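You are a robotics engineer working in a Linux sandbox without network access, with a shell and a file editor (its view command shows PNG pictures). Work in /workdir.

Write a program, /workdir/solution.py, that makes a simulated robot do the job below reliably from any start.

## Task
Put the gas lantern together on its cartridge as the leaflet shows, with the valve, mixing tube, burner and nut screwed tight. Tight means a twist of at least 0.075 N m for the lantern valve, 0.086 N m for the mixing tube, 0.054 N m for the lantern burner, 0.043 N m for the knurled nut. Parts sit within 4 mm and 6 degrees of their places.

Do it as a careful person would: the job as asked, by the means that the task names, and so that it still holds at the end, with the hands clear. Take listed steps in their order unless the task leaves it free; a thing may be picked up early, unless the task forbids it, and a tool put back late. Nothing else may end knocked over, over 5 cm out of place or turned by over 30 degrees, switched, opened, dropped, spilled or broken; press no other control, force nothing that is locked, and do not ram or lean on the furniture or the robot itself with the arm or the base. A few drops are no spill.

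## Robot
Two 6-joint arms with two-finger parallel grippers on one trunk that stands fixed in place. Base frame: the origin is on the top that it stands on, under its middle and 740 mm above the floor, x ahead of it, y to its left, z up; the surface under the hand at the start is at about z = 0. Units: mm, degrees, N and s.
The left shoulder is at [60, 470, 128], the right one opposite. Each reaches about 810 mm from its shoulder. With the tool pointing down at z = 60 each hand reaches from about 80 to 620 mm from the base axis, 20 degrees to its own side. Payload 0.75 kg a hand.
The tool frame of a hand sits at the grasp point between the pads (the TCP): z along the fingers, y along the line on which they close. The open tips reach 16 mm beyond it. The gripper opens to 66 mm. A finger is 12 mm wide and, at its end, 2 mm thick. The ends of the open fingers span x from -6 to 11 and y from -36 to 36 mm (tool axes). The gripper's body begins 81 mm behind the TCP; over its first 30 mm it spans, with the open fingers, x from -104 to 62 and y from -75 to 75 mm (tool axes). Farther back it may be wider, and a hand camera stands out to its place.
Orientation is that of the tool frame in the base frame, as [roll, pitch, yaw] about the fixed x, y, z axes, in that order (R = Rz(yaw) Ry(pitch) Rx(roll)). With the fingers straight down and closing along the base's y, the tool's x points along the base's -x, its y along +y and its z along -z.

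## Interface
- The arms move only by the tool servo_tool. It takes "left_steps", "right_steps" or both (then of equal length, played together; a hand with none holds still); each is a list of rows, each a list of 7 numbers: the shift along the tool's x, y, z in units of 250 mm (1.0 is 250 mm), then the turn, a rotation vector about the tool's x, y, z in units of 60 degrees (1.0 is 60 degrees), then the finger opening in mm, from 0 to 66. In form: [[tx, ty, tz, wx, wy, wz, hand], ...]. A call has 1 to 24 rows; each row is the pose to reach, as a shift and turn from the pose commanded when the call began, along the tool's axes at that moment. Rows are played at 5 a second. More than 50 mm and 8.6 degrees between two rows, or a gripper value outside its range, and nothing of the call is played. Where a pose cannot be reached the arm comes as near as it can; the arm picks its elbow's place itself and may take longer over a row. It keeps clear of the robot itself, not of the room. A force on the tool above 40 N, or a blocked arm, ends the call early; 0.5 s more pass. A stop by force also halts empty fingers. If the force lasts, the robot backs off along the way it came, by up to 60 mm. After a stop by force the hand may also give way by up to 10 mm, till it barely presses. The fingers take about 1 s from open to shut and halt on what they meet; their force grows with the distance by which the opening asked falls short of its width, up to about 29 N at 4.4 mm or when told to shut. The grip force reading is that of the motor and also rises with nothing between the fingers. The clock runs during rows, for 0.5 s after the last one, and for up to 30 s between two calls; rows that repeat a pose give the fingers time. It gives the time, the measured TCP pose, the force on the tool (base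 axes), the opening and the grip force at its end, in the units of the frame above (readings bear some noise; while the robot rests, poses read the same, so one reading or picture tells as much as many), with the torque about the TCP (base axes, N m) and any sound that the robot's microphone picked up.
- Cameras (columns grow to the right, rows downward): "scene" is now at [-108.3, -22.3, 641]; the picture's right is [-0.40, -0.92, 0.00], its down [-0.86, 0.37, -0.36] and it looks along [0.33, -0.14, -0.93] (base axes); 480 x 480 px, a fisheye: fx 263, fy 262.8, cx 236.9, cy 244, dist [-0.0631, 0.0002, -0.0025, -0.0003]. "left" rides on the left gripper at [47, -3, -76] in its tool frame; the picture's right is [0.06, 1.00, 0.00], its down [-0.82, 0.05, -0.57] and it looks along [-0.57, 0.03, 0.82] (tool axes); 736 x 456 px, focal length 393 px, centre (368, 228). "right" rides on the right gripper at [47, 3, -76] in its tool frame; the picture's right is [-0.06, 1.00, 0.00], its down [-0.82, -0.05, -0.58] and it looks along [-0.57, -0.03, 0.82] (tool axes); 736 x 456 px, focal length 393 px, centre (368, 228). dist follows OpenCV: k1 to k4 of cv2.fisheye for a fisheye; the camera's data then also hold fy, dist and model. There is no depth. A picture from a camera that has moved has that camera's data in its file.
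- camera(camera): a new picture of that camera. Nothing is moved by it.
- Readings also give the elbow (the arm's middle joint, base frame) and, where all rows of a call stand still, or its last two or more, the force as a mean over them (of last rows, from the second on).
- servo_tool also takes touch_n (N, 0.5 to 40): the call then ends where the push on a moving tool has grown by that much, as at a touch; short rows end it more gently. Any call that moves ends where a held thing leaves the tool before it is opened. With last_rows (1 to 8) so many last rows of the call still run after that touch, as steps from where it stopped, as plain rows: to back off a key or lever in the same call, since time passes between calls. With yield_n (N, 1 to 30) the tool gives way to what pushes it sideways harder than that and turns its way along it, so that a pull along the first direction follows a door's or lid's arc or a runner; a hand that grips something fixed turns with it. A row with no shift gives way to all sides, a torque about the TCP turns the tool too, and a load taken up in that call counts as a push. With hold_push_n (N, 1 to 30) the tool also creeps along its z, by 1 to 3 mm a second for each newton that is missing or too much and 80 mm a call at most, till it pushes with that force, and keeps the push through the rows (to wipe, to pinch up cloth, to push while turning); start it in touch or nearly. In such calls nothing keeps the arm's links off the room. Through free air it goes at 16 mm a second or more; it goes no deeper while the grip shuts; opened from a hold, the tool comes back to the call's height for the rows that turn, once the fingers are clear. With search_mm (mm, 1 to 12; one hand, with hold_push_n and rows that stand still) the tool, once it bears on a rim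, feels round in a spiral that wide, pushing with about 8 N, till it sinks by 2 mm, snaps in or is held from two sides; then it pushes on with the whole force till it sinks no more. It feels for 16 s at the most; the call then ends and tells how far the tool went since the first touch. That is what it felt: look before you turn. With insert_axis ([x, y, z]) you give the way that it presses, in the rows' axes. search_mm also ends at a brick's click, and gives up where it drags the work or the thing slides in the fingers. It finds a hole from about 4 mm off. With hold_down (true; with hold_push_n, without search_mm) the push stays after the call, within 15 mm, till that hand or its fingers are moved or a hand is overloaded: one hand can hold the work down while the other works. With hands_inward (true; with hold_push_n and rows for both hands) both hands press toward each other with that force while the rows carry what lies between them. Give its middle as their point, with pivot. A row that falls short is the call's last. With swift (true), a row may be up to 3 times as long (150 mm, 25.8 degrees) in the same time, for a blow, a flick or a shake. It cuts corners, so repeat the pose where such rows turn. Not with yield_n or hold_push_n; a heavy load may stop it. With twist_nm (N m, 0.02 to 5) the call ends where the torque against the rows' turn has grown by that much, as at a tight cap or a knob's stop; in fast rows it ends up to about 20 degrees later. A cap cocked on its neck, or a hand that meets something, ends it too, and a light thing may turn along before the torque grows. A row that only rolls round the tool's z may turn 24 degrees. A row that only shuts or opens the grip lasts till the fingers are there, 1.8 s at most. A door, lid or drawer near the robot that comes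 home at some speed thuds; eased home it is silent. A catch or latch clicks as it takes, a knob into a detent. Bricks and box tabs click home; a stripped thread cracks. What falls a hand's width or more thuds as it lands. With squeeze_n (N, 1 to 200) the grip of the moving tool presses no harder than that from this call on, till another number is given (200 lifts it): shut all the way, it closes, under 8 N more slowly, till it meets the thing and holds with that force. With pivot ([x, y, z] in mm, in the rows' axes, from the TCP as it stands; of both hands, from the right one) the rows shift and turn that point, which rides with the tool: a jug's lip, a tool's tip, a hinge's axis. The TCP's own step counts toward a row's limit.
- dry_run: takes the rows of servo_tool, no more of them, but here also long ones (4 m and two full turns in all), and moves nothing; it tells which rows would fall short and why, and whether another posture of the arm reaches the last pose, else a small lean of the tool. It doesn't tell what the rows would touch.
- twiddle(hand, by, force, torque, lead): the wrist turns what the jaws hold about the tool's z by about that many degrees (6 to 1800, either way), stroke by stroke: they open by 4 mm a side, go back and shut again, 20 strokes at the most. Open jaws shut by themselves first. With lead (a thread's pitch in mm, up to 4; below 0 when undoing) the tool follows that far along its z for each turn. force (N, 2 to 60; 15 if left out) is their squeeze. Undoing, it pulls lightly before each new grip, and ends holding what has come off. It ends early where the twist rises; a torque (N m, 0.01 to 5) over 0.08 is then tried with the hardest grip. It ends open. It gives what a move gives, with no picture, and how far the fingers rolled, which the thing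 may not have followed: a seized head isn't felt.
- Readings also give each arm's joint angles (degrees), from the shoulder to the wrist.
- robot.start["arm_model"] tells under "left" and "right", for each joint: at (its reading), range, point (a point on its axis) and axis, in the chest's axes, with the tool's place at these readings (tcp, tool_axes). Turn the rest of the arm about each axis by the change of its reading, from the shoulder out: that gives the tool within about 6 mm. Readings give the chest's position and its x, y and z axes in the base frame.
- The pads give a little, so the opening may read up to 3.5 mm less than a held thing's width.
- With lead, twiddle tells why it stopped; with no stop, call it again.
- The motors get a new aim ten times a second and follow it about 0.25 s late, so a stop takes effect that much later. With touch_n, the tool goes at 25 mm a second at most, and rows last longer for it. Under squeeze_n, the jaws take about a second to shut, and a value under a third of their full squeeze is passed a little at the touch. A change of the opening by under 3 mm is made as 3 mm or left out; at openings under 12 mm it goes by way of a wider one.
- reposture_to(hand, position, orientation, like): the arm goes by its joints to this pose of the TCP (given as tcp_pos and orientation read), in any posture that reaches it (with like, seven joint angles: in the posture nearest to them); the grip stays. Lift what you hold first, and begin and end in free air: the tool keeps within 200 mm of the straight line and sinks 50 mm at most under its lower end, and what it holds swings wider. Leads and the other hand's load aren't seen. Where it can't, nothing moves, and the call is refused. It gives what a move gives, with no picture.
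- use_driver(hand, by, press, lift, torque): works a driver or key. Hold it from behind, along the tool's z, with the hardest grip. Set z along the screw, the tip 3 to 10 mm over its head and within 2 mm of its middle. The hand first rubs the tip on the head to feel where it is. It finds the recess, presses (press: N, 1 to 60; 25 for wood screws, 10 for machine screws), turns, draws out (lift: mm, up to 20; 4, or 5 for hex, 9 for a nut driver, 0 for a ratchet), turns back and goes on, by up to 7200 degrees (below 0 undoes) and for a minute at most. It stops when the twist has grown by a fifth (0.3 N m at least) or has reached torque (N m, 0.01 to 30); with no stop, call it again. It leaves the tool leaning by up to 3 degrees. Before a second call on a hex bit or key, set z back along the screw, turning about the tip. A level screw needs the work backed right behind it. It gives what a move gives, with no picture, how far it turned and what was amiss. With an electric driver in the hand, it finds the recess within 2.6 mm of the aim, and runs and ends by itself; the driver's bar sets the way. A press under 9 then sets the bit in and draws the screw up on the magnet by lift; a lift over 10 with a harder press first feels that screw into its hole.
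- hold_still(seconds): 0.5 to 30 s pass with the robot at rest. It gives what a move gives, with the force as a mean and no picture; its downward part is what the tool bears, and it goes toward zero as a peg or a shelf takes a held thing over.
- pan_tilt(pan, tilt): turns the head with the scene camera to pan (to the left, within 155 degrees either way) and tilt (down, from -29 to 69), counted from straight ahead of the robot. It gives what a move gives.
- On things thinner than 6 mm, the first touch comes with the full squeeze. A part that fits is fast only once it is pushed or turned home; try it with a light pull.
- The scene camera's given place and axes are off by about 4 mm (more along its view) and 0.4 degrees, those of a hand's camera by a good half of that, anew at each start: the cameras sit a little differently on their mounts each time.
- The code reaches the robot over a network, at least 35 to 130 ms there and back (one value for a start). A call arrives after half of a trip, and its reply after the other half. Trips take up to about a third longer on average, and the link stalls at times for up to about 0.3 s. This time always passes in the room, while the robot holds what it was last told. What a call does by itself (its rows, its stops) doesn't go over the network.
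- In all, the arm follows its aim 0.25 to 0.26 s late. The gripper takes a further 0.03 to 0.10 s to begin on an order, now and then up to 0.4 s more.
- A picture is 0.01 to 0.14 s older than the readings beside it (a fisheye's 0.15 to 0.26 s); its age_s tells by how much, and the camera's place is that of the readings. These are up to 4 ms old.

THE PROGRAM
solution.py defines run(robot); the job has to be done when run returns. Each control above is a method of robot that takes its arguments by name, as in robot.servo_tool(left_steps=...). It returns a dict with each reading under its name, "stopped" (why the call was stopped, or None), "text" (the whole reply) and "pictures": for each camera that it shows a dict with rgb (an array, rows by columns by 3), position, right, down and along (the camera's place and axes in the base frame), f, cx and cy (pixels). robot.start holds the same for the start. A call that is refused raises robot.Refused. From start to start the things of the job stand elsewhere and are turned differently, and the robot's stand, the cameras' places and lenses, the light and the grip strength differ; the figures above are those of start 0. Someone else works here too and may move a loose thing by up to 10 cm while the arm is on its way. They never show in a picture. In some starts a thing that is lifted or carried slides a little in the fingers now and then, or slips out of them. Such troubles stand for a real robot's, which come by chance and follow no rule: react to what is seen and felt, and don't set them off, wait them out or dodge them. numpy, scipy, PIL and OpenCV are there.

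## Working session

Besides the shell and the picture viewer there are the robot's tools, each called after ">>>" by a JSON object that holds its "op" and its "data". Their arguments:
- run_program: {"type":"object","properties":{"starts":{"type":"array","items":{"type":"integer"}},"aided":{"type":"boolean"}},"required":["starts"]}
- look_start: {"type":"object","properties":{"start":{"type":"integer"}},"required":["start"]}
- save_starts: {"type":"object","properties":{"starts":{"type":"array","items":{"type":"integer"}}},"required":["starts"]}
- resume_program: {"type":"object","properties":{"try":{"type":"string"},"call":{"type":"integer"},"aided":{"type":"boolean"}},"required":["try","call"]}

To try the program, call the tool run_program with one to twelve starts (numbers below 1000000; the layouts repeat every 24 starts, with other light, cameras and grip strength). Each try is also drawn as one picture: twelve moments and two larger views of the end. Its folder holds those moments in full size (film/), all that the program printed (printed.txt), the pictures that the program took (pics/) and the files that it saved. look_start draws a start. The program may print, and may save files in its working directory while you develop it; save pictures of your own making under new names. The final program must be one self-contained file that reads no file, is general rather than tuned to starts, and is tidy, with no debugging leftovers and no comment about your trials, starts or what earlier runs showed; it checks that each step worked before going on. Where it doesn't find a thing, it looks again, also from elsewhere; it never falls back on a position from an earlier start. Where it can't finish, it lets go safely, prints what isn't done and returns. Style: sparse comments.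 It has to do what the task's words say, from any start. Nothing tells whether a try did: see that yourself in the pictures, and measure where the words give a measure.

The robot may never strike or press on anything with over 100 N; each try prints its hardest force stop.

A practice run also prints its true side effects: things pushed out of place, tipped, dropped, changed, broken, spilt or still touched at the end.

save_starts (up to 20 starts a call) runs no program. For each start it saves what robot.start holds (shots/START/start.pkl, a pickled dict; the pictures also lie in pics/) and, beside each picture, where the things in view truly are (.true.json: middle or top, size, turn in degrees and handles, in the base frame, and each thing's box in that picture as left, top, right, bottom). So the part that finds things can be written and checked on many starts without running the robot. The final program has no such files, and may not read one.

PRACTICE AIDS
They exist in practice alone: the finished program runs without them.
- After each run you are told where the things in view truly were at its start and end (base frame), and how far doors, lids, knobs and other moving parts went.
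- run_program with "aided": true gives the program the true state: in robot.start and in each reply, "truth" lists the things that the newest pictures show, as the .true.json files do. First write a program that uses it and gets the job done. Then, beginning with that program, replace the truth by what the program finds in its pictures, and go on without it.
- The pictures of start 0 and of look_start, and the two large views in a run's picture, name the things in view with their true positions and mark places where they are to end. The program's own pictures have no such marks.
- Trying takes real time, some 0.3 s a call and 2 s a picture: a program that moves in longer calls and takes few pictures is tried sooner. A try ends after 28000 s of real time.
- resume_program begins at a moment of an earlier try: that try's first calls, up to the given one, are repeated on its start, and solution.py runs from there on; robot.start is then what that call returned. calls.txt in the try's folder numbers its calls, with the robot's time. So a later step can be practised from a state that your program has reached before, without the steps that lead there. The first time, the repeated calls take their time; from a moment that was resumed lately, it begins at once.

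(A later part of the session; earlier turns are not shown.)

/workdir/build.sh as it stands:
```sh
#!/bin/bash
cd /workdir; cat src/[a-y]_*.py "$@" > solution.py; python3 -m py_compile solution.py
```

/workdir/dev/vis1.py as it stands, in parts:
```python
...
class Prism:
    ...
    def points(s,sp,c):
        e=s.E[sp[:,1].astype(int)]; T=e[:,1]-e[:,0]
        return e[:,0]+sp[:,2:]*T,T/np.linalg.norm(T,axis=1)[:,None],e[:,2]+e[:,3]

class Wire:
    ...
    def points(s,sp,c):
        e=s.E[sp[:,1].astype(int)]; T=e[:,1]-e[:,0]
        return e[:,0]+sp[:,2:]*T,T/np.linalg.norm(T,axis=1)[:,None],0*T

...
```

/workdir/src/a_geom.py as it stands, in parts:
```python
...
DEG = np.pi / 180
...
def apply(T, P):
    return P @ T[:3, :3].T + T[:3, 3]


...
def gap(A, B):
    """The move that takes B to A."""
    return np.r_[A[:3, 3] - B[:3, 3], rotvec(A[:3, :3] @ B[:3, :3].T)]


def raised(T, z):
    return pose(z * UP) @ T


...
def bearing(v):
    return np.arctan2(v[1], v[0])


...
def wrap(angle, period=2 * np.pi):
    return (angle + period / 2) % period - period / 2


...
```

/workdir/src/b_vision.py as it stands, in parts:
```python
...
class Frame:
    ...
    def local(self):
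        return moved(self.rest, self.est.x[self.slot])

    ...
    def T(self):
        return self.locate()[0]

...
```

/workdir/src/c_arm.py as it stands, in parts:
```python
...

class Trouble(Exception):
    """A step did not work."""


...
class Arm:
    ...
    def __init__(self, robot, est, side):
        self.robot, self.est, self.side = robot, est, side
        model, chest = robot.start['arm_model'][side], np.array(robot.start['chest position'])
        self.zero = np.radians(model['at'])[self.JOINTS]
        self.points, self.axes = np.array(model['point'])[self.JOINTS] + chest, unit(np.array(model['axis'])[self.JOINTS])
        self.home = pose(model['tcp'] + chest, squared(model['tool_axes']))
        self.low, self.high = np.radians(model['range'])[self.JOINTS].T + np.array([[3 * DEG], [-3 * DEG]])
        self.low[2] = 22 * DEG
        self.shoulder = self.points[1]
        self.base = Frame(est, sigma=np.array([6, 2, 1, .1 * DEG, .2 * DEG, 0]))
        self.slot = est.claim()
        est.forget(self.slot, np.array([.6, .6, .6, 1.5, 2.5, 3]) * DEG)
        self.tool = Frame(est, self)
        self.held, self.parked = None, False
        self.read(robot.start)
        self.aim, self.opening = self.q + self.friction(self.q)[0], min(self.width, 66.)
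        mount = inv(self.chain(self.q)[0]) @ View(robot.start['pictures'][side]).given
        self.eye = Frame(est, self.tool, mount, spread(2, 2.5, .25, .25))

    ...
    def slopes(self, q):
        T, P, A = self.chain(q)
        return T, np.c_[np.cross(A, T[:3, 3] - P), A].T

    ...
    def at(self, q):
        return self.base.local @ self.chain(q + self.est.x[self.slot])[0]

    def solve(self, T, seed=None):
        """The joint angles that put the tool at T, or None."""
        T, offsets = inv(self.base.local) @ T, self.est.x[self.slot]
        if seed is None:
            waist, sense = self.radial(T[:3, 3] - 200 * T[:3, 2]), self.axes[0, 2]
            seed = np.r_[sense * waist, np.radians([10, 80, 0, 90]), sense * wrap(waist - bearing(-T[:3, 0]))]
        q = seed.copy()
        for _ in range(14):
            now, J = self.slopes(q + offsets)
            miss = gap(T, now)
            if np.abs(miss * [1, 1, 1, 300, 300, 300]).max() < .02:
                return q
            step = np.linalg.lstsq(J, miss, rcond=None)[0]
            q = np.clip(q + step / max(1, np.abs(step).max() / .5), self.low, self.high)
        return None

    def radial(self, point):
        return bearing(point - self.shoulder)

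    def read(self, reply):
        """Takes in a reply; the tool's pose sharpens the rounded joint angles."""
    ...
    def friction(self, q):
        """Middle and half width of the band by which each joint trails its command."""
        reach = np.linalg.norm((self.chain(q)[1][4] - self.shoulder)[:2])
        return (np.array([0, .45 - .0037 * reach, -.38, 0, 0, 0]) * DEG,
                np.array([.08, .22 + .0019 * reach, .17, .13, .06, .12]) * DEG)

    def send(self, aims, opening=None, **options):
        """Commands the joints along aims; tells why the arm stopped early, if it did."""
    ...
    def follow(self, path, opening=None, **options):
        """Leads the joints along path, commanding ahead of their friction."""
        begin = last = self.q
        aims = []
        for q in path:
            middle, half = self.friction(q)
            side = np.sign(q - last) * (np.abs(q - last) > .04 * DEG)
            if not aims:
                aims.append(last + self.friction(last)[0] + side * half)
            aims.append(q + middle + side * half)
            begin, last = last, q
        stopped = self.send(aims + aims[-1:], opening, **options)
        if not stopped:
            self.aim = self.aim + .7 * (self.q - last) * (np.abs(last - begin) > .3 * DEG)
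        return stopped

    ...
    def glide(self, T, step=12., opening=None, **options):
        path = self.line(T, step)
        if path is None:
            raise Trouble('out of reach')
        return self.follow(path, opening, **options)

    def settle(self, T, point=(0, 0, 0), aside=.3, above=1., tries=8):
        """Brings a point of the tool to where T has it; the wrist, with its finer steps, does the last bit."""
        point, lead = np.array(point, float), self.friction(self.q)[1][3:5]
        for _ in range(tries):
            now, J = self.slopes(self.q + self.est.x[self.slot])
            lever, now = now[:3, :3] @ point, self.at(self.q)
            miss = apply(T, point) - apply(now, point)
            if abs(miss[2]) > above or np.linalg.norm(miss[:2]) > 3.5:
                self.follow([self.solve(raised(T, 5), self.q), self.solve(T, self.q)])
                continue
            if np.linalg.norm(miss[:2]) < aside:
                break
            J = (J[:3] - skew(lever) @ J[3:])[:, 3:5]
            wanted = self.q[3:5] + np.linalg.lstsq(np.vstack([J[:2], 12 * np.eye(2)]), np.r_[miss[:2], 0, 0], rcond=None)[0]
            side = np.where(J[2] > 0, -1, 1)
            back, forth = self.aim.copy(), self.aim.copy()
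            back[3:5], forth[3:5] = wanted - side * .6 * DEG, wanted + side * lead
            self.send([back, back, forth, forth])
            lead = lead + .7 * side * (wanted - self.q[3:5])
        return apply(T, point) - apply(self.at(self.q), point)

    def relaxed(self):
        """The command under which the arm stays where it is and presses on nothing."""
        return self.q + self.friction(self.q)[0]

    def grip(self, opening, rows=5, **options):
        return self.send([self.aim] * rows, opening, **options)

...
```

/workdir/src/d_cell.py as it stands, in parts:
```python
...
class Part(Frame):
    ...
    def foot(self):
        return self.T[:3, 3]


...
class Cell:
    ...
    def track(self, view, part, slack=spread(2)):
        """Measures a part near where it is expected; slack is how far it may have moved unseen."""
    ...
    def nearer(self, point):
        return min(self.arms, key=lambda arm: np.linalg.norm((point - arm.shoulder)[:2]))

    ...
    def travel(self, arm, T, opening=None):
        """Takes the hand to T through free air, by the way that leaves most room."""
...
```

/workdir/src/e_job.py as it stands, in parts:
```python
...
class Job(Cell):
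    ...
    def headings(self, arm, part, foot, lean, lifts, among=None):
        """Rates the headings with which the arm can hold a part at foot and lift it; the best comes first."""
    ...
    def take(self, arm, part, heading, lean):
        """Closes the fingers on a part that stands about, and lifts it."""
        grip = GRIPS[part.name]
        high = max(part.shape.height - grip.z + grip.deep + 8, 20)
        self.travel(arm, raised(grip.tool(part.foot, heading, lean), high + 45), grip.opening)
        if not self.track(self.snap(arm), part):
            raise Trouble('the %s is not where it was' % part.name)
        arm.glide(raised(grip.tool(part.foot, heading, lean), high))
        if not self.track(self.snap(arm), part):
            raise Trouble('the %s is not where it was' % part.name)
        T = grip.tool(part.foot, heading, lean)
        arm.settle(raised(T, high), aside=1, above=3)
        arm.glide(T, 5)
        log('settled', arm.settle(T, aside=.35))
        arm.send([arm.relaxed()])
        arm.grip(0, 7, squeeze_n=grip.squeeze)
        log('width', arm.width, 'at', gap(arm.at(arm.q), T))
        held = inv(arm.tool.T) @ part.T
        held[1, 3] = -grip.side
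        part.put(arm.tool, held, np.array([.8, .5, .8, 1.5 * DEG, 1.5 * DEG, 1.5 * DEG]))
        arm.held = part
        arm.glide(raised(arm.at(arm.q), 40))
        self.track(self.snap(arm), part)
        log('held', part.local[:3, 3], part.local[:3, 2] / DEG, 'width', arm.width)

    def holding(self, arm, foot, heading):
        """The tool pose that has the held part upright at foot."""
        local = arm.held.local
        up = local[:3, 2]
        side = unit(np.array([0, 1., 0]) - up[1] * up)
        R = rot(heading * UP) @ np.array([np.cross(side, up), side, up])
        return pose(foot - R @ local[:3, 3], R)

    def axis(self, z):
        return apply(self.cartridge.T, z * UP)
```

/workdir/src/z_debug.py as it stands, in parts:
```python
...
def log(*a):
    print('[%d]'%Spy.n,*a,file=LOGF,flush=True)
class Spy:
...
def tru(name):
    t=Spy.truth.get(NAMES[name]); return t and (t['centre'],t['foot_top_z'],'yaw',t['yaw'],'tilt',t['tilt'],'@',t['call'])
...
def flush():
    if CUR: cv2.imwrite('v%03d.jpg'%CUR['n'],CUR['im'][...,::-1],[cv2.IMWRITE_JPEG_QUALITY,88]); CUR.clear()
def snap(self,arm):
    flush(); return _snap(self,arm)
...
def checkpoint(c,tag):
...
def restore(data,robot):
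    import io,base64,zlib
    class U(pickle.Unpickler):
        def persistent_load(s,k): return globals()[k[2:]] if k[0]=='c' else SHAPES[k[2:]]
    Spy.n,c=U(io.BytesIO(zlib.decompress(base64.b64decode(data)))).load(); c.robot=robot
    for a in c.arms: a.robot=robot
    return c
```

>>> {"op": "run_program", "data": {"starts": [21,3], "aided": true}}

```text
start 21: the program ran to its end; ended at 176 s after 98 calls; force stops 0; side effects: none; picture: runs/014_start21/film.png
truly, at the start (base frame, mm): globe seat middle [80.0, 293.0, 8.0], turned -64.0 degrees; mesh mantle middle [295.0, 290.0, 15.0], turned -59.0 degrees; wire guard middle [263.0, -171.0, 36.0], turned -87.0 degrees; glass globe middle [281.0, -306.0, 50.0], turned -86.0 degrees; heat shield middle [175.0, -139.0, 7.0], turned -90.0 degrees; lantern hood middle [55.0, -270.0, 13.0], turned -95.0 degrees; lantern valve middle [55.0, 177.0, 22.0], turned -71.0 degrees; mixing tube middle [281.0, 71.0, 28.0], turned -99.0 degrees; lantern burner middle [383.0, 183.0, 47.0], turned -107.0 degrees; knurled nut middle [149.0, -241.0, 10.0], turned -85.0 degrees; lantern leaflet middle [447.0, -197.0, 133.0], turned -84.0 degrees; gas cartridge middle [178.0, 0.0, 48.0], turned -90.0 degrees; jet holder middle [128.0, 188.0, 6.0], turned -99.0 degrees
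truly, at the end (base frame, mm): globe seat middle [80.0, 293.0, 8.0], turned -64.0 degrees; mesh mantle middle [295.0, 290.0, 15.0], turned -59.0 degrees; wire guard middle [263.0, -171.0, 36.0], turned -87.0 degrees; glass globe middle [281.0, -306.0, 50.0], turned -86.0 degrees; heat shield middle [175.0, -139.0, 7.0], turned -90.0 degrees; lantern hood middle [55.0, -270.0, 13.0], turned -95.0 degrees; lantern valve middle [55.0, 177.0, 22.0], turned -71.0 degrees; mixing tube middle [281.0, 71.0, 28.0], turned -99.0 degrees; lantern burner middle [383.0, 183.0, 47.0], turned -107.0 degrees; knurled nut middle [149.0, -241.0, 10.0], turned -85.0 degrees; gas cartridge middle [178.0, 0.0, 48.0], turned -90.0 degrees; jet holder middle [128.0, 188.0, 6.0], turned -99.0 degrees; lantern leaflet middle [447.0, -197.0, 133.0], turned -84.0 degrees

start 3: the program ran to its end; ended at 180 s after 98 calls; force stops 0; side effects: none; picture: runs/014_start3/film.png
truly, at the start (base frame, mm): globe seat middle [43.0, 201.0, 8.0], turned -80.0 degrees; mesh mantle middle [269.0, 276.0, 15.0], turned -106.0 degrees; wire guard middle [345.0, -49.0, 36.0], turned -95.0 degrees; glass globe middle [268.0, -275.0, 50.0], turned -97.0 degrees; heat shield middle [118.0, -129.0, 7.0], turned -81.0 degrees; lantern hood middle [126.0, -314.0, 13.0], turned -120.0 degrees; lantern valve middle [54.0, 93.0, 22.0], turned -69.0 degrees; mixing tube middle [326.0, 98.0, 28.0], turned -62.0 degrees; lantern burner middle [368.0, 217.0, 47.0], turned -88.0 degrees; knurled nut middle [22.0, -94.0, 10.0], turned -126.0 degrees; lantern leaflet middle [442.0, -330.0, 133.0], turned -90.0 degrees; gas cartridge middle [178.0, 0.0, 48.0], turned -90.0 degrees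; jet holder middle [140.0, 128.0, 6.0], turned -124.0 degrees
truly, at the end (base frame, mm): globe seat middle [43.0, 201.0, 8.0], turned -80.0 degrees; mesh mantle middle [269.0, 276.0, 15.0], turned -106.0 degrees; wire guard middle [345.0, -49.0, 36.0], turned -95.0 degrees; glass globe middle [268.0, -275.0, 50.0], turned -97.0 degrees; heat shield middle [118.0, -129.0, 7.0], turned -81.0 degrees; lantern hood middle [126.0, -314.0, 13.0], turned -120.0 degrees; lantern valve middle [54.0, 93.0, 22.0], turned -69.0 degrees; mixing tube middle [326.0, 98.0, 28.0], turned -62.0 degrees; lantern burner middle [368.0, 217.0, 47.0], turned -88.0 degrees; knurled nut middle [22.0, -94.0, 10.0], turned -126.0 degrees; gas cartridge middle [178.0, 0.0, 48.0], turned -90.0 degrees; jet holder middle [140.0, 128.0, 6.0], turned -124.0 degrees; lantern leaflet middle [442.0, -330.0, 133.0], turned -90.0 degrees
```

```bash
cd /workdir && cat runs/014_start*/log.txt | sed 's/  */ /g' | cut -c1-200
```

```text
[18] plain mean [ 0.78 -0.36 0.73 0.02 0.09 -0.28 0.05 0.1 ] sd [0.9 1.42 1.62 0.17 0.19 0.45 0.05 0.29]
[34] degauss mean [ 0.56 -0.41 -0.03 0.03 0.08 -0.11 0.05 -0.02] sd [0.44 0.38 0.86 0.04 0.07 0.12 0.07 0.03]
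[50] slow mean [ 0.72 -0.54 -0.23 0.03 0.11 -0.12 0.07 -0.05] sd [0.59 1.16 1.16 0.14 0.14 0.21 0.07 0.18]
[66] lead mean [ 0.5 -0.21 0.36 0.01 0.06 -0.16 0.04 0.05] sd [0.86 0.82 1.52 0.11 0.12 0.39 0.07 0.23]
[82] shake mean [ 0.81 -0.27 0.06 -0.02 0.12 -0.2 0.11 0.01] sd [0.44 0.61 0.87 0.08 0.09 0.15 0.03 0.07]
[98] same mean [-0.86 -0.92 -2.08 0.11 0.14 0.18 0.01 0.04] sd [0.67 0.51 0.72 0.09 0.2 0.28 0.11 0.19]
[18] plain mean [ 1.25 0.2 0.86 -0.02 0.13 -0.37 -0.02 0.07] sd [0.41 1.07 0.74 0.15 0.14 0.16 0.06 0.18]
[34] degauss mean [ 0.5 -0.07 -1. 0.04 0.15 -0.05 -0.06 -0.07] sd [0.49 0.43 1.15 0.05 0.17 0.09 0.05 0.14]
[50] slow mean [ 1.02 0.12 0.24 -0. 0.15 -0.28 -0.02 0.04] sd [0.62 1.28 1.06 0.16 0.1 0.1 0.06 0.15]
[66] lead mean [ 0.51 0.13 1.46 -0.01 -0.04 -0.22 -0.02 0.1 ] sd [0.4 0.68 0.69 0.07 0.14 0.16 0.06 0.13]
[82] shake mean [ 0.64 -0.35 -0.38 0.05 0.11 -0.1 -0.02 -0.05] sd [0.41 0.42 1.16 0.05 0.13 0.11 0.05 0.1 ]
[98] same mean [-0.84 -0.47 -2.48 0.09 0.23 0.11 -0.06 0.11] sd [0.8 0.44 0.7 0.08 0.07 0.13 0.15 0.19]
```

```bash
cd /workdir && python3 - <<'E'
p='src/c_arm.py'; s=open(p).read()
i=s.index("    def settle(self"); j=s.index("    def relaxed(self")
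s=s[:i]+'''    def poise(self, T, point=(0, 0, 0), lift=4., aside=.5, tries=4):
        """Gets ready to come down to T by the shoulder alone; a fading shake frees the other joints of friction."""
        goal = self.solve(T, self.q)
        if goal is None:
            raise Trouble('out of reach')
        J = self.slopes(goal)[1]
        hover = goal + SHOULDER * lift / J[2, 1]
        shake = np.array([.35, 0, .6, -.6 * np.sign(J[:2, 0] @ J[:2, 3]), -.7 * np.sign(J[:2, 2] @ J[:2, 4]), .4]) * DEG
        for _ in range(tries):
            middle, half = self.friction(goal)
            off = hover[1] - self.q[1]
            rows = [hover + middle + SHOULDER * np.sign(off) * half[1]] * 2 if abs(off * J[2, 1]) > 1.5 else []
            if self.send(rows + [hover + middle + k * shake for k in (1, -.85, .7, -.55, .4, -.3, .2, -.1, 0)]):
                raise Trouble('the arm was stopped')
            self.aim = self.aim + .8 * (self.q - hover) * (1 - SHOULDER * (.6 if rows else 1))
            miss = apply(T, np.array(point)) - apply(self.at(self.q + SHOULDER * (goal[1] - self.q[1])), np.array(point))
            log('   poise', miss, (self.q - hover) / DEG)
            if np.linalg.norm(miss[:2]) < aside and abs((hover[1] - self.q[1]) * J[2, 1]) < lift - 1:
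                break
        self.aim_at = goal

    def sink(self, depth, push=0., rows=4):
        """Lowers the tool by the shoulder alone; what it meets is pressed by about push (N) more."""
        lever = self.slopes(self.q)[1][2, 1]
        middle, half = self.friction(self.q)
        edge = self.q[1] + middle[1] + half[1]
        ends = np.linspace(edge, edge - (depth + push * lever ** 2 / STIFFNESS) / lever, rows)
        return self.send([self.aim + SHOULDER * (end - self.aim[1]) for end in [*ends, ends[-1]]])

    def roll(self, angle, step=20 * DEG, **options):
        """Turns the hand about its own z; tells why it stopped early, if it did."""
        n = int(np.ceil(abs(angle) / step))
        for k in range(0, n, 22):
            turns = angle / n * np.arange(1, min(22, n - k) + 1)
            steps = [[0, 0, 0, 0, 0, float(turn / (60 * DEG)), self.opening] for turn in [*turns, turns[-1]]]
            self.read(self.robot.servo_tool(**{self.side + '_steps': steps}, **options))
            self.aim = self.aim + ROLL * self.sense * turns[-1]
            if self.reply['stopped']:
                self.aim = self.q.copy()
                return self.reply['stopped']
        return None

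'''+s[j:]
s=s.replace("""class Trouble(Exception):""","""SHOULDER, ROLL = np.eye(6)[[1, 5]]
STIFFNESS = 2e5  # of the shoulder, N mm a radian


class Trouble(Exception):""")
s=s.replace("""        self.shoulder = self.points[1]
""","""        self.shoulder, self.sense = self.points[1], np.sign(self.axes[0, 2])
""")
s=s.replace("""            waist, sense = self.radial(T[:3, 3] - 200 * T[:3, 2]), self.axes[0, 2]
            seed = np.r_[sense * waist, np.radians([10, 80, 0, 90]), sense * wrap(waist - bearing(-T[:3, 0]))]
""","""            waist = self.radial(T[:3, 3] - 200 * T[:3, 2])
            seed = np.r_[self.sense * waist, np.radians([10, 80, 0, 90]), self.sense * wrap(waist - bearing(-T[:3, 0]))]
""")
s=s.replace("""            self.aim = self.aim + .7 * (self.q - last) * (np.abs(last - begin) > .3 * DEG)
""","""            miss = (self.q - last) * (np.abs(last - begin) > .3 * DEG)
            self.aim = self.aim + miss * np.clip(np.abs(miss) / DEG, .25, 1)
""")
s=s.replace("        self.aim_at = goal\n","")
open(p,'w').write(s)
p='src/e_job.py'; s=open(p).read()
s=s.replace("""        arm.settle(raised(T, high), aside=1, above=3)
        arm.glide(T, 5)
        log('settled', arm.settle(T, aside=.35))
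""","""        arm.glide(raised(T, 5), 5)
        arm.poise(T, (0, 0, 10))
        arm.sink(arm.at(arm.q)[2, 3] - T[2, 3])
        log('sunk', gap(arm.at(arm.q), T))
""")
open(p,'w').write(s)
E
cat > dev/mk.py <<'E'
import sys,zlib,base64
# usage: mk.py run_dir tag  -> dev/cp.py with CP data; prints call number
import pickletools,pickle,io
d=open('%s/cp_%s.pkl'%(sys.argv[1],sys.argv[2]),'rb').read()
open('dev/cp.py','w').write("CP=%r\n"%base64.b64encode(zlib.compress(d)).decode())
print([l for l in open(sys.argv[1]+'/log.txt') if 'CHECKPOINT '+sys.argv[2] in l])
E
cat >> src/z_debug.py <<'E'
def show(c,arm,tag=''):
    r=arm.reply; s=arm.side
    f=arm.held.foot-c.axis(0) if arm.held else arm.at(arm.q)[:3,3]-c.axis(0)
    log(tag,'foot',f,'lag',(arm.aim-arm.q)/DEG,'q6 %.1f'%(arm.q[5]/DEG),'F',r[s+'_ft_force'],'M',r[s+'_wrist_torque'],'w',arm.width)
E
cat > dev/x2.py <<'E'
def run(robot):
    robot=Spy(robot); c=restore(CP,robot)
    for a in c.arms: a.sense=np.sign(a.axes[0,2])
    try:
        part=c.parts['valve']; arm=c.nearer(part.foot)
        h=c.headings(arm,part,part.foot,0,(0,70))
        c.take(arm,part,h[0][2],0)
        hd=arm.radial(c.axis(0))
        c.travel(arm,c.holding(arm,c.axis(110),hd))
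        v=c.snap(arm); c.track(v,part); c.track(v,c.cartridge)
        arm.poise(c.holding(arm,c.axis(94),hd),part.local[:3,3],5); show(c,arm)
        arm.sink(part.foot[2]-89,4); show(c,arm,'down')
        checkpoint(c,'on')
        stop=None
        for stroke in range(6):
            while not stop and arm.sense*arm.q[5]<165*DEG:
                stop=arm.roll(min(85*DEG,170*DEG-arm.sense*arm.q[5]),7*DEG,twist_nm=.1); show(c,arm,'roll')
            robot.camera(camera=arm.side); log(tru('valve'),tru('cartridge'))
            if stop: break
            arm.send([arm.relaxed()]*2); arm.grip(28); arm.roll(-340*DEG); show(c,arm,'back'); arm.grip(0); show(c,arm,'shut'); arm.sink(0,4)
        checkpoint(c,'tight')
        arm.sink(0,4)
        for k in range(14):
            arm.roll((1 if k<8 else 3)*DEG); arm.read(robot.hold_still(seconds=1)); show(c,arm,'more')
        robot.camera(camera=arm.side); log(tru('valve'),tru('cartridge'))
    finally: flush()
E
python3 dev/mk.py runs/012_start21 survey; ./build.sh src/z_debug.py dev/cp.py dev/x2.py
```

```text
['[36] CHECKPOINT survey\n']
```

>>> {"op": "resume_program", "data": {"try": "runs/012_start21", "call": 36, "aided": true}}

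```text
start 21: the program ran to its end; ended at 244 s after 81 calls; force stops 0; side effects: lan valve is still touched; picture: runs/015_start21/film.png
truly, at the start (base frame, mm): globe seat middle [80.0, 293.0, 8.0], turned -64.0 degrees; mesh mantle middle [295.0, 290.0, 15.0], turned -59.0 degrees; wire guard middle [263.0, -171.0, 36.0], turned -87.0 degrees; glass globe middle [281.0, -306.0, 50.0], turned -86.0 degrees; heat shield middle [175.0, -139.0, 7.0], turned -90.0 degrees; lantern hood middle [55.0, -270.0, 13.0], turned -95.0 degrees; lantern valve middle [55.0, 177.0, 22.0], turned -71.0 degrees; mixing tube middle [281.0, 71.0, 28.0], turned -99.0 degrees; lantern burner middle [383.0, 183.0, 47.0], turned -107.0 degrees; knurled nut middle [149.0, -241.0, 10.0], turned -85.0 degrees; lantern leaflet middle [447.0, -197.0, 133.0], turned -84.0 degrees; gas cartridge middle [178.0, 0.0, 48.0], turned -90.0 degrees; jet holder middle [128.0, 188.0, 6.0], turned -99.0 degrees
truly, at the end (base frame, mm): globe seat middle [80.0, 293.0, 8.0], turned -64.0 degrees; mesh mantle middle [295.0, 290.0, 15.0], turned -59.0 degrees; wire guard middle [263.0, -171.0, 36.0], turned -87.0 degrees; glass globe middle [281.0, -306.0, 50.0], turned -86.0 degrees; heat shield middle [175.0, -139.0, 7.0], turned -90.0 degrees; lantern hood middle [55.0, -270.0, 13.0], turned -95.0 degrees; lantern valve middle [161.0, -3.0, 108.0], turned -77.0 degrees; knurled nut middle [149.0, -241.0, 10.0], turned -85.0 degrees; gas cartridge middle [178.0, -3.0, 48.0], turned -108.0 degrees; jet holder middle [128.0, 188.0, 6.0], turned -99.0 degrees; lantern leaflet middle [447.0, -197.0, 133.0], turned -84.0 degrees
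```

```bash
cd /workdir && cat runs/015_start21/log.txt | sed 's/  */ /g' | cut -c1-200
```

```text
[39] fit valve score 0.70 n 280 share 1.00 d 196 (0.1s)
[39] -> valve True surprise 2.6 moved [-0.3 0.1 0.02] [0.01 0.01 0.04]
[41] fit valve score 0.70 n 360 share 1.00 d 153 (0.1s)
[41] -> valve True surprise 1.3 moved [-0.12 0.04 0.22] [ 0.01 -0. -0.01]
[43] poise [ 1.43 -0.05 -0.05] [ 0.42 0.15 -0.01 -0.24 0.03 0.12]
[44] poise [-0.54 -1.1 0.85] [ 0.02 0.12 0.2 -0.21 -0.08 0.05]
[45] poise [ 0.45 -0.88 0.47] [ 0.1 0.1 0.11 -0.02 0.03 0.04]
[46] poise [-0.76 -0.64 0.32] [-0.08 0.1 0.08 -0.12 0.03 -0.17]
[47] sunk [-0.31 0.09 0.46 -0. 0. 0. ]
[49] width 14.9 at [-0.85 -0.22 0.44 -0. 0. 0. ]
[51] fit valve score 0.77 n 237 share 0.60 d 132 (0.1s)
[51] -> valve True surprise 0.4 moved [0.21 0.17 0.32] [ 0.07 -0.07 -0. ]
[51] held [ 0.58 0.21 48.11] [ -0.32 -0.35 -57.29] width 14.9
[53] fit valve score 0.72 n 238 share 0.61 d 132 (0.1s)
[53] -> valve True surprise 0.1 moved [ 0.01 0.01 -0.04] [ 0.03 -0.01 -0. ]
[53] fit cartridge score 0.65 n 170 share 0.59 d 236 (0.0s)
[53] -> cartridge True surprise 1.1 moved [-0.16 0.12 0.04] [-0. 0.03 0.03]
[54] poise [ 0.02 0.47 -0.46] [-0.09 0.19 -0.09 0.2 -0.01 0.05]
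[54] foot [ 0.04 -0.72 97.81] lag [ 0.02 -1.45 -0.36 -0.04 0. -0.01] q6 2.7 F [-0.2, -0.3, -2.2] M [-0.1, -0.03, -0.02] w 14.9
[55] down foot [-0.22 -0.12 89.37] lag [ 0.05 0.4 -0.37 -0.12 -0. 0.06] q6 2.6 F [-3.1, 7.3, 3.2] M [-0.09, -0.13, 0.03] w 14.9
[55] CHECKPOINT on
[56] roll foot [-0.75 -0.67 89.15] lag [-0. 0.28 -0.23 -0.26 -0.19 -0.33] q6 -82.0 F [-2.4, 7.2, 3.0] M [-0.03, -0.08, 0.01] w 14.9
[57] roll foot [-1.28 -0.92 88.79] lag [-0.04 0.26 -0.27 -0.2 -0.21 -0.47] q6 -166.9 F [-1.1, 0.4, 12.6] M [0.37, 0.01, 0.03] w 14.9
[58] ([177.0, 6.0, 111.0], [89.0, 133.0], 'yaw', 131.0, 'tilt', 0, '@', 58) ([178.0, 0.0, 48.0], [0.0, 95.0], 'yaw', -89.0, 'tilt', 0, '@', 58)
[61] back foot [-0.98 -1.04 89.69] lag [ 0.02 -1.23 -0.36 0.06 0.02 0.14] q6 173.0 F [0.6, -0.6, 0.0] M [-0.02, -0.01, -0.02] w 27.9
[62] shut foot [-1.37 -1.01 89.86] lag [ 0.02 -1.21 -0.37 -0.03 -0. 0.15] q6 173.0 F [-0.5, 1.0, 0.1] M [-0.05, -0.06, 0.02] w 15.1
[64] roll foot [-1.65 -0.54 89.46] lag [ 0.04 0.27 -0.3 -0.05 -0.04 -0.1 ] q6 88.2 F [-2.3, 7.0, 3.0] M [-0.02, -0.07, 0.01] w 14.9
[65] roll foot [-0.99 -0.07 88.98] lag [ 0.06 0.19 -0.25 -0.06 -0.08 -0.47] q6 3.6 F [-1.3, 2.4, 4.9] M [0.04, -0.11, 0.05] w 14.9
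[66] roll foot [-0.64 -0.55 88.72] lag [-0.03 0.14 -0.22 0.1 -0.12 -0.75] q6 -81.1 F [-0.7, 6.3, 4.1] M [-0.04, 0.05, 0.08] w 14.9
[67] roll foot [-1.06 -1.23 88.46] lag [-0.02 0.17 -0.32 0.06 0.03 -0.07] q6 -166.8 F [-1.9, 7.2, 2.6] M [-0.04, -0.17, 0.05] w 14.9
[68] ([174.0, 8.0, 110.0], [88.0, 132.0], 'yaw', 154.0, 'tilt', 0, '@', 68) ([178.0, 0.0, 48.0], [0.0, 95.0], 'yaw', -89.0, 'tilt', 0, '@', 68)
[71] back foot [-0.91 -1.45 88.71] lag [ 0.07 -1.23 -0.49 -0.08 0.18 0.03] q6 173.2 F [0.7, -1.9, -0.2] M [0.03, 0.01, -0.03] w 27.9
[72] shut foot [-1.24 -1.71 88.87] lag [ 0.04 -1.24 -0.45 -0.1 0.17 0.02] q6 173.2 F [-0.2, -0.2, 0.3] M [-0.08, -0.08, 0.0] w 15.1
[74] roll foot [-2.01 -0.64 88.61] lag [ 0.06 0.25 -0.31 -0.2 -0.1 -0.18] q6 88.4 F [-1.8, 7.3, 4.8] M [0.01, -0.09, -0.01] w 15.1
[75] roll foot [-1.19 0. 88.19] lag [ 0.03 0.2 -0.31 -0.08 -0.12 -0.32] q6 3.5 F [-2.2, 7.6, 1.9] M [-0.14, -0.04, 0.01] w 15.1
[76] roll foot [-0.45 -0.57 87.89] lag [ 0.04 0.19 -0.35 -0.03 -0.04 -0.2 ] q6 -81.6 F [-1.6, 6.1, 2.2] M [-0.11, -0.11, 0.04] w 15.1
[77] roll foot [-1.12 -1.25 87.58] lag [-0.01 0.2 -0.43 0. 0.07 -0.2 ] q6 -166.6 F [-0.9, 6.9, 0.4] M [-0.11, -0.17, 0.08] w 15.1
[78] ([170.0, 9.0, 109.0], [87.0, 131.0], 'yaw', 175.0, 'tilt', 0, '@', 78) ([178.0, 0.0, 48.0], [0.0, 95.0], 'yaw', -89.0, 'tilt', 0, '@', 78)
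[81] back foot [-1.74 -2.34 88.41] lag [ 0.02 -1.31 -0.27 -0.2 0.09 0.38] q6 173.0 F [0.6, -5.1, 1.0] M [0.07, 0.04, -0.06] w 28.1
[82] shut foot [-1.49 -2.29 88.52] lag [ 0.05 -1.26 -0.32 -0.21 0.15 0.19] q6 173.2 F [0.9, -4.8, 0.3] M [0.08, -0.08, -0.01] w 14.9
[84] roll foot [-2.87 -0.65 88.06] lag [-0.04 0.33 -0.36 -0.19 -0.1 -0.28] q6 88.7 F [-1.6, 6.4, 3.9] M [-0.03, -0.05, 0.04] w 14.9
[85] roll foot [-1.84 0.83 87.8 ] lag [ 0.04 0.26 -0.29 -0.17 -0.37 -0.48] q6 3.9 F [-3.6, 11.0, 2.5] M [-0.11, -0.07, 0.09] w 14.9
[86] REPLY servo_tool stopped in row 10 (left hand): the torque grew by the amount asked; the commanded pose is now the measured one []
[86] roll foot [-0.65 -0.01 87.56] lag [0. 0. 0. 0. 0. 0.] q6 -57.5 F [0.7, -3.6, 4.0] M [0.05, 0.0, -0.06] w 14.9
[87] ([161.0, -6.0, 108.0], [86.0, 130.0], 'yaw', -57.0, 'tilt', 0, '@', 87) ([177.0, -1.0, 48.0], [0.0, 95.0], 'yaw', -89.0, 'tilt', 0, '@', 87)
[87] CHECKPOINT tight
[90] more foot [-0.65 -0.01 87.48] lag [-0. 0.36 -0. 0. 0. -1.1 ] q6 -57.4 F [-0.7, 0.3, 0.9] M [-0.1, -0.05, 0.11] w 14.9
[92] more foot [-0.22 0.23 87.49] lag [ 0.05 0.34 0.03 0. -0.07 -0.92] q6 -58.6 F [-1.3, 4.7, -0.1] M [-0.2, -0.08, 0.1] w 14.9
[94] more foot [ 0.3 0.33 87.49] lag [ 0.11 0.33 0.03 0.01 -0.07 -1.2 ] q6 -59.3 F [0.0, 1.2, 1.6] M [-0.11, -0.08, 0.17] w 14.9
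[96] more foot [ 0.72 0.57 87.54] lag [ 0.16 0.3 0.1 0.02 -0.17 -0.57] q6 -60.9 F [-1.2, 5.3, -0.2] M [-0.19, -0.07, 0.08] w 14.9
[98] more foot [ 1.11 0.54 87.36] lag [ 0.17 0.25 0.14 0.1 -0.19 -1.12] q6 -61.4 F [-1.0, 5.6, -0.1] M [-0.21, -0.07, 0.12] w 14.9
[100] more foot [ 1.24 0.55 87.43] lag [ 0.18 0.21 0.22 0.1 -0.27 -0.87] q6 -62.6 F [-1.3, 5.0, 0.3] M [-0.2, -0.09, 0.11] w 14.9
[102] more foot [ 1.57 0.4 87.47] lag [ 0.17 0.18 0.28 0.2 -0.28 -1.18] q6 -63.3 F [-0.3, 3.9, -0.1] M [-0.23, -0.06, 0.13] w 14.9
[104] more foot [ 1.88 0.02 87.58] lag [ 0.19 0.21 0.25 0.2 -0.16 -1.32] q6 -64.2 F [1.4, -1.1, 6.9] M [0.18, -0.07, 0.26] w 14.7
[106] more foot [ 1.88 -0.02 87.58] lag [ 0.18 0.21 0.25 0.22 -0.15 -1.28] q6 -67.2 F [1.0, 0.8, 1.7] M [-0.11, -0.06, 0.18] w 14.9
[108] more foot [ 1.91 0.01 87.6 ] lag [ 0.18 0.22 0.24 0.23 -0.15 -1.08] q6 -70.4 F [0.5, 0.7, 0.8] M [-0.12, -0.07, 0.13] w 14.9
[110] more foot [ 1.89 -0.04 87.57] lag [ 0.18 0.2 0.26 0.23 -0.17 -0.98] q6 -73.5 F [0.0, 5.1, 0.1] M [-0.18, -0.07, 0.12] w 14.9
[112] more foot [ 1.89 -0.2 87.62] lag [ 0.18 0.19 0.3 0.2 -0.18 -1.18] q6 -76.3 F [1.0, 0.9, 2.0] M [-0.07, -0.11, 0.18] w 14.9
[114] more foot [ 1.97 -0.18 87.6 ] lag [ 0.19 0.18 0.31 0.21 -0.19 -1.27] q6 -79.2 F [0.9, 1.2, 1.5] M [-0.09, -0.04, 0.14] w 14.9
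[116] more foot [ 2.24 -0.26 87.55] lag [ 0.23 0.16 0.33 0.19 -0.19 -1. ] q6 -82.5 F [0.9, 2.5, 0.5] M [-0.09, -0.04, 0.16] w 14.9
[117] ([161.0, -3.0, 108.0], [86.0, 130.0], 'yaw', -77.0, 'tilt', 0, '@', 117) ([178.0, -3.0, 48.0], [0.0, 95.0], 'yaw', -108.0, 'tilt', 0, '@', 117)
```

```bash
cd /workdir && cat > dev/x2.py <<'E'
def run(robot):
    robot=Spy(robot); c=restore(CP,robot)
    try:
        part=c.parts['valve']; arm=c.arms[0]
        for push in (10,22):
            arm.sink(0,push); show(c,arm,'push')
            for k in range(8):
                arm.roll(1.2*DEG); arm.read(robot.hold_still(seconds=.6)); show(c,arm,'more')
            robot.camera(camera=arm.side); log(tru('valve'),tru('cartridge'))
        arm.roll(20*DEG,5*DEG); show(c,arm,'more')
        robot.camera(camera=arm.side); log(tru('valve'),tru('cartridge'))
    finally: flush()
E
python3 dev/mk.py runs/015_start21 tight; ./build.sh src/z_debug.py dev/cp.py dev/x2.py; tail -8 runs/015_start21/calls.txt; head -3 runs/015_start21/calls.txt
```

```text
['[87] CHECKPOINT tight\n']
110 235.8 s hold_still
111 236.8 s servo_tool
112 238.4 s hold_still
113 239.3 s servo_tool
114 240.9 s hold_still
115 241.9 s servo_tool
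116 243.5 s hold_still
117 243.6 s camera
1 4.2 s servo_tool
2 6.9 s servo_tool
3 7.0 s camera
```

>>> {"op": "resume_program", "data": {"try": "runs/015_start21", "call": 87, "aided": true}}

```text
start 21: the program ran to its end; ended at 246 s after 38 calls; force stops 0; side effects: lan valve is still touched; picture: runs/016_start21/film.png
truly, at the start (base frame, mm): globe seat middle [80.0, 293.0, 8.0], turned -64.0 degrees; mesh mantle middle [295.0, 290.0, 15.0], turned -59.0 degrees; wire guard middle [263.0, -171.0, 36.0], turned -87.0 degrees; glass globe middle [281.0, -306.0, 50.0], turned -86.0 degrees; heat shield middle [175.0, -139.0, 7.0], turned -90.0 degrees; lantern hood middle [55.0, -270.0, 13.0], turned -95.0 degrees; lantern valve middle [55.0, 177.0, 22.0], turned -71.0 degrees; mixing tube middle [281.0, 71.0, 28.0], turned -99.0 degrees; lantern burner middle [383.0, 183.0, 47.0], turned -107.0 degrees; knurled nut middle [149.0, -241.0, 10.0], turned -85.0 degrees; lantern leaflet middle [447.0, -197.0, 133.0], turned -84.0 degrees; gas cartridge middle [178.0, 0.0, 48.0], turned -90.0 degrees; jet holder middle [128.0, 188.0, 6.0], turned -99.0 degrees
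truly, at the end (base frame, mm): globe seat middle [80.0, 293.0, 8.0], turned -64.0 degrees; mesh mantle middle [295.0, 290.0, 15.0], turned -59.0 degrees; wire guard middle [263.0, -171.0, 36.0], turned -87.0 degrees; glass globe middle [281.0, -306.0, 50.0], turned -86.0 degrees; heat shield middle [175.0, -139.0, 7.0], turned -90.0 degrees; lantern hood middle [55.0, -270.0, 13.0], turned -95.0 degrees; lantern valve middle [161.0, -5.0, 108.0], turned -62.0 degrees; knurled nut middle [149.0, -241.0, 10.0], turned -85.0 degrees; gas cartridge middle [178.0, -1.0, 48.0], turned -93.0 degrees; jet holder middle [128.0, 188.0, 6.0], turned -99.0 degrees; lantern leaflet middle [447.0, -197.0, 133.0], turned -84.0 degrees
```

```bash
cd /workdir && cat runs/016_start21/log.txt | sed 's/  */ /g' | cut -c1-200
```

```text
[88] push foot [-0.39 0.01 87.3 ] lag [ 0.03 1.18 -0. 0.01 0.02 -0.09] q6 -57.4 F [0.1, -0.8, 10.4] M [0.19, 0.01, -0.08] w 14.9
[90] more foot [-0.39 0.01 87.3 ] lag [ 0.03 1.18 -0. 0.01 0.02 -1.19] q6 -57.5 F [-1.2, 6.0, 4.7] M [-0.21, -0.17, 0.21] w 14.9
[92] more foot [-0.27 0.03 87.3 ] lag [ 0.06 1.17 -0. -0.02 0.01 -1.27] q6 -58.6 F [-0.6, 0.1, 10.3] M [0.15, -0.03, 0.22] w 14.7
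[94] more foot [-0.16 0.17 87.35] lag [ 0.06 1.13 0.07 0. -0.09 -1.47] q6 -59.6 F [-1.4, 6.7, 2.1] M [-0.27, -0.17, 0.21] w 14.9
[96] more foot [-0.01 0.18 87.25] lag [ 0.08 1.12 0.07 -0.01 -0.09 -1.26] q6 -61.0 F [-1.8, 4.7, 10.1] M [0.04, -0.04, 0.22] w 14.9
[98] more foot [ 0.08 0.19 87.24] lag [ 0.1 1.12 0.08 -0.03 -0.09 -1.4 ] q6 -62.1 F [-1.8, 4.7, 7.2] M [0.02, -0.12, 0.23] w 14.9
[100] more foot [ 0.37 0.42 87.26] lag [ 0.13 1.14 0.05 -0. -0.1 -1.09] q6 -63.6 F [-1.7, 5.5, 7.0] M [-0.04, -0.09, 0.22] w 14.9
[102] more foot [ 0.53 0.46 87.23] lag [ 0.15 1.1 0.11 -0.01 -0.17 -1.38] q6 -64.5 F [-1.2, 4.4, 6.3] M [0.01, -0.09, 0.24] w 14.9
[104] more foot [ 0.76 0.44 87.24] lag [ 0.16 1.1 0.11 0.03 -0.16 -1.28] q6 -65.8 F [-1.9, 5.4, 6.8] M [-0.05, -0.06, 0.17] w 14.9
[105] ([161.0, -6.0, 108.0], [86.0, 130.0], 'yaw', -58.0, 'tilt', 0, '@', 105) ([178.0, -1.0, 48.0], [0.0, 95.0], 'yaw', -89.0, 'tilt', 0, '@', 105)
[106] push foot [ 0.74 0.53 87.19] lag [ 0.17 2.83 0.19 0. -0.26 -1.21] q6 -65.9 F [-2.7, 11.5, 15.2] M [-0.21, -0.01, 0.2] w 14.9
[108] more foot [ 1.2 0.51 87.13] lag [ 0.17 2.67 0.42 0.11 -0.48 -1.42] q6 -66.9 F [-2.0, 11.5, 15.5] M [-0.22, -0.06, 0.19] w 14.9
[110] more foot [ 1.56 0.5 87.05] lag [ 0.16 2.67 0.43 0.21 -0.46 -0.68] q6 -68.8 F [-0.4, 7.4, 20.4] M [0.09, 0.04, 0.05] w 14.9
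[112] more foot [ 2.06 0.56 86.37] lag [ 0.16 2.61 0.39 0.32 -0.39 -0.49] q6 -70.2 F [-0.8, 6.8, 17.0] M [0.1, -0.02, 0.02] w 14.7
[114] more foot [ 2.37 0.77 85.81] lag [ 0.22 2.56 0.35 0.3 -0.38 -0.41] q6 -71.5 F [0.3, 7.3, 18.8] M [0.01, -0.02, 0.03] w 14.5
[116] more foot [ 2.43 1.02 85.47] lag [ 0.27 2.55 0.31 0.23 -0.39 -0.58] q6 -72.5 F [-0.4, 6.8, 16.5] M [0.06, -0.05, 0.02] w 14.5
[118] more foot [ 2.68 0.99 85.22] lag [ 0.3 2.5 0.33 0.23 -0.39 -0.67] q6 -73.6 F [-1.2, 8.5, 16.3] M [-0.13, -0.13, 0.05] w 14.3
[120] more foot [ 2.86 0.86 84.99] lag [ 0.31 2.45 0.38 0.23 -0.4 -0.96] q6 -74.5 F [-0.4, 9.5, 15.5] M [-0.12, -0.12, 0.08] w 14.3
[122] more foot [ 3.09 0.89 84.81] lag [ 0.36 2.42 0.38 0.19 -0.39 -0.88] q6 -75.8 F [0.4, 9.5, 15.8] M [-0.17, -0.09, 0.1] w 14.3
[123] ([161.0, -6.0, 108.0], [86.0, 130.0], 'yaw', -58.0, 'tilt', 0, '@', 123) ([178.0, -1.0, 48.0], [0.0, 95.0], 'yaw', -89.0, 'tilt', 0, '@', 123)
[124] more foot [ 5.99 0.69 83.75] lag [ 0.45 2.2 0.54 0.68 -0.37 -3.31] q6 -93.4 F [1.2, 4.8, 14.3] M [0.29, -0.29, 0.6] w 13.4
[125] ([161.0, -5.0, 108.0], [86.0, 130.0], 'yaw', -62.0, 'tilt', 0, '@', 125) ([178.0, -1.0, 48.0], [0.0, 95.0], 'yaw', -93.0, 'tilt', 0, '@', 125)
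```

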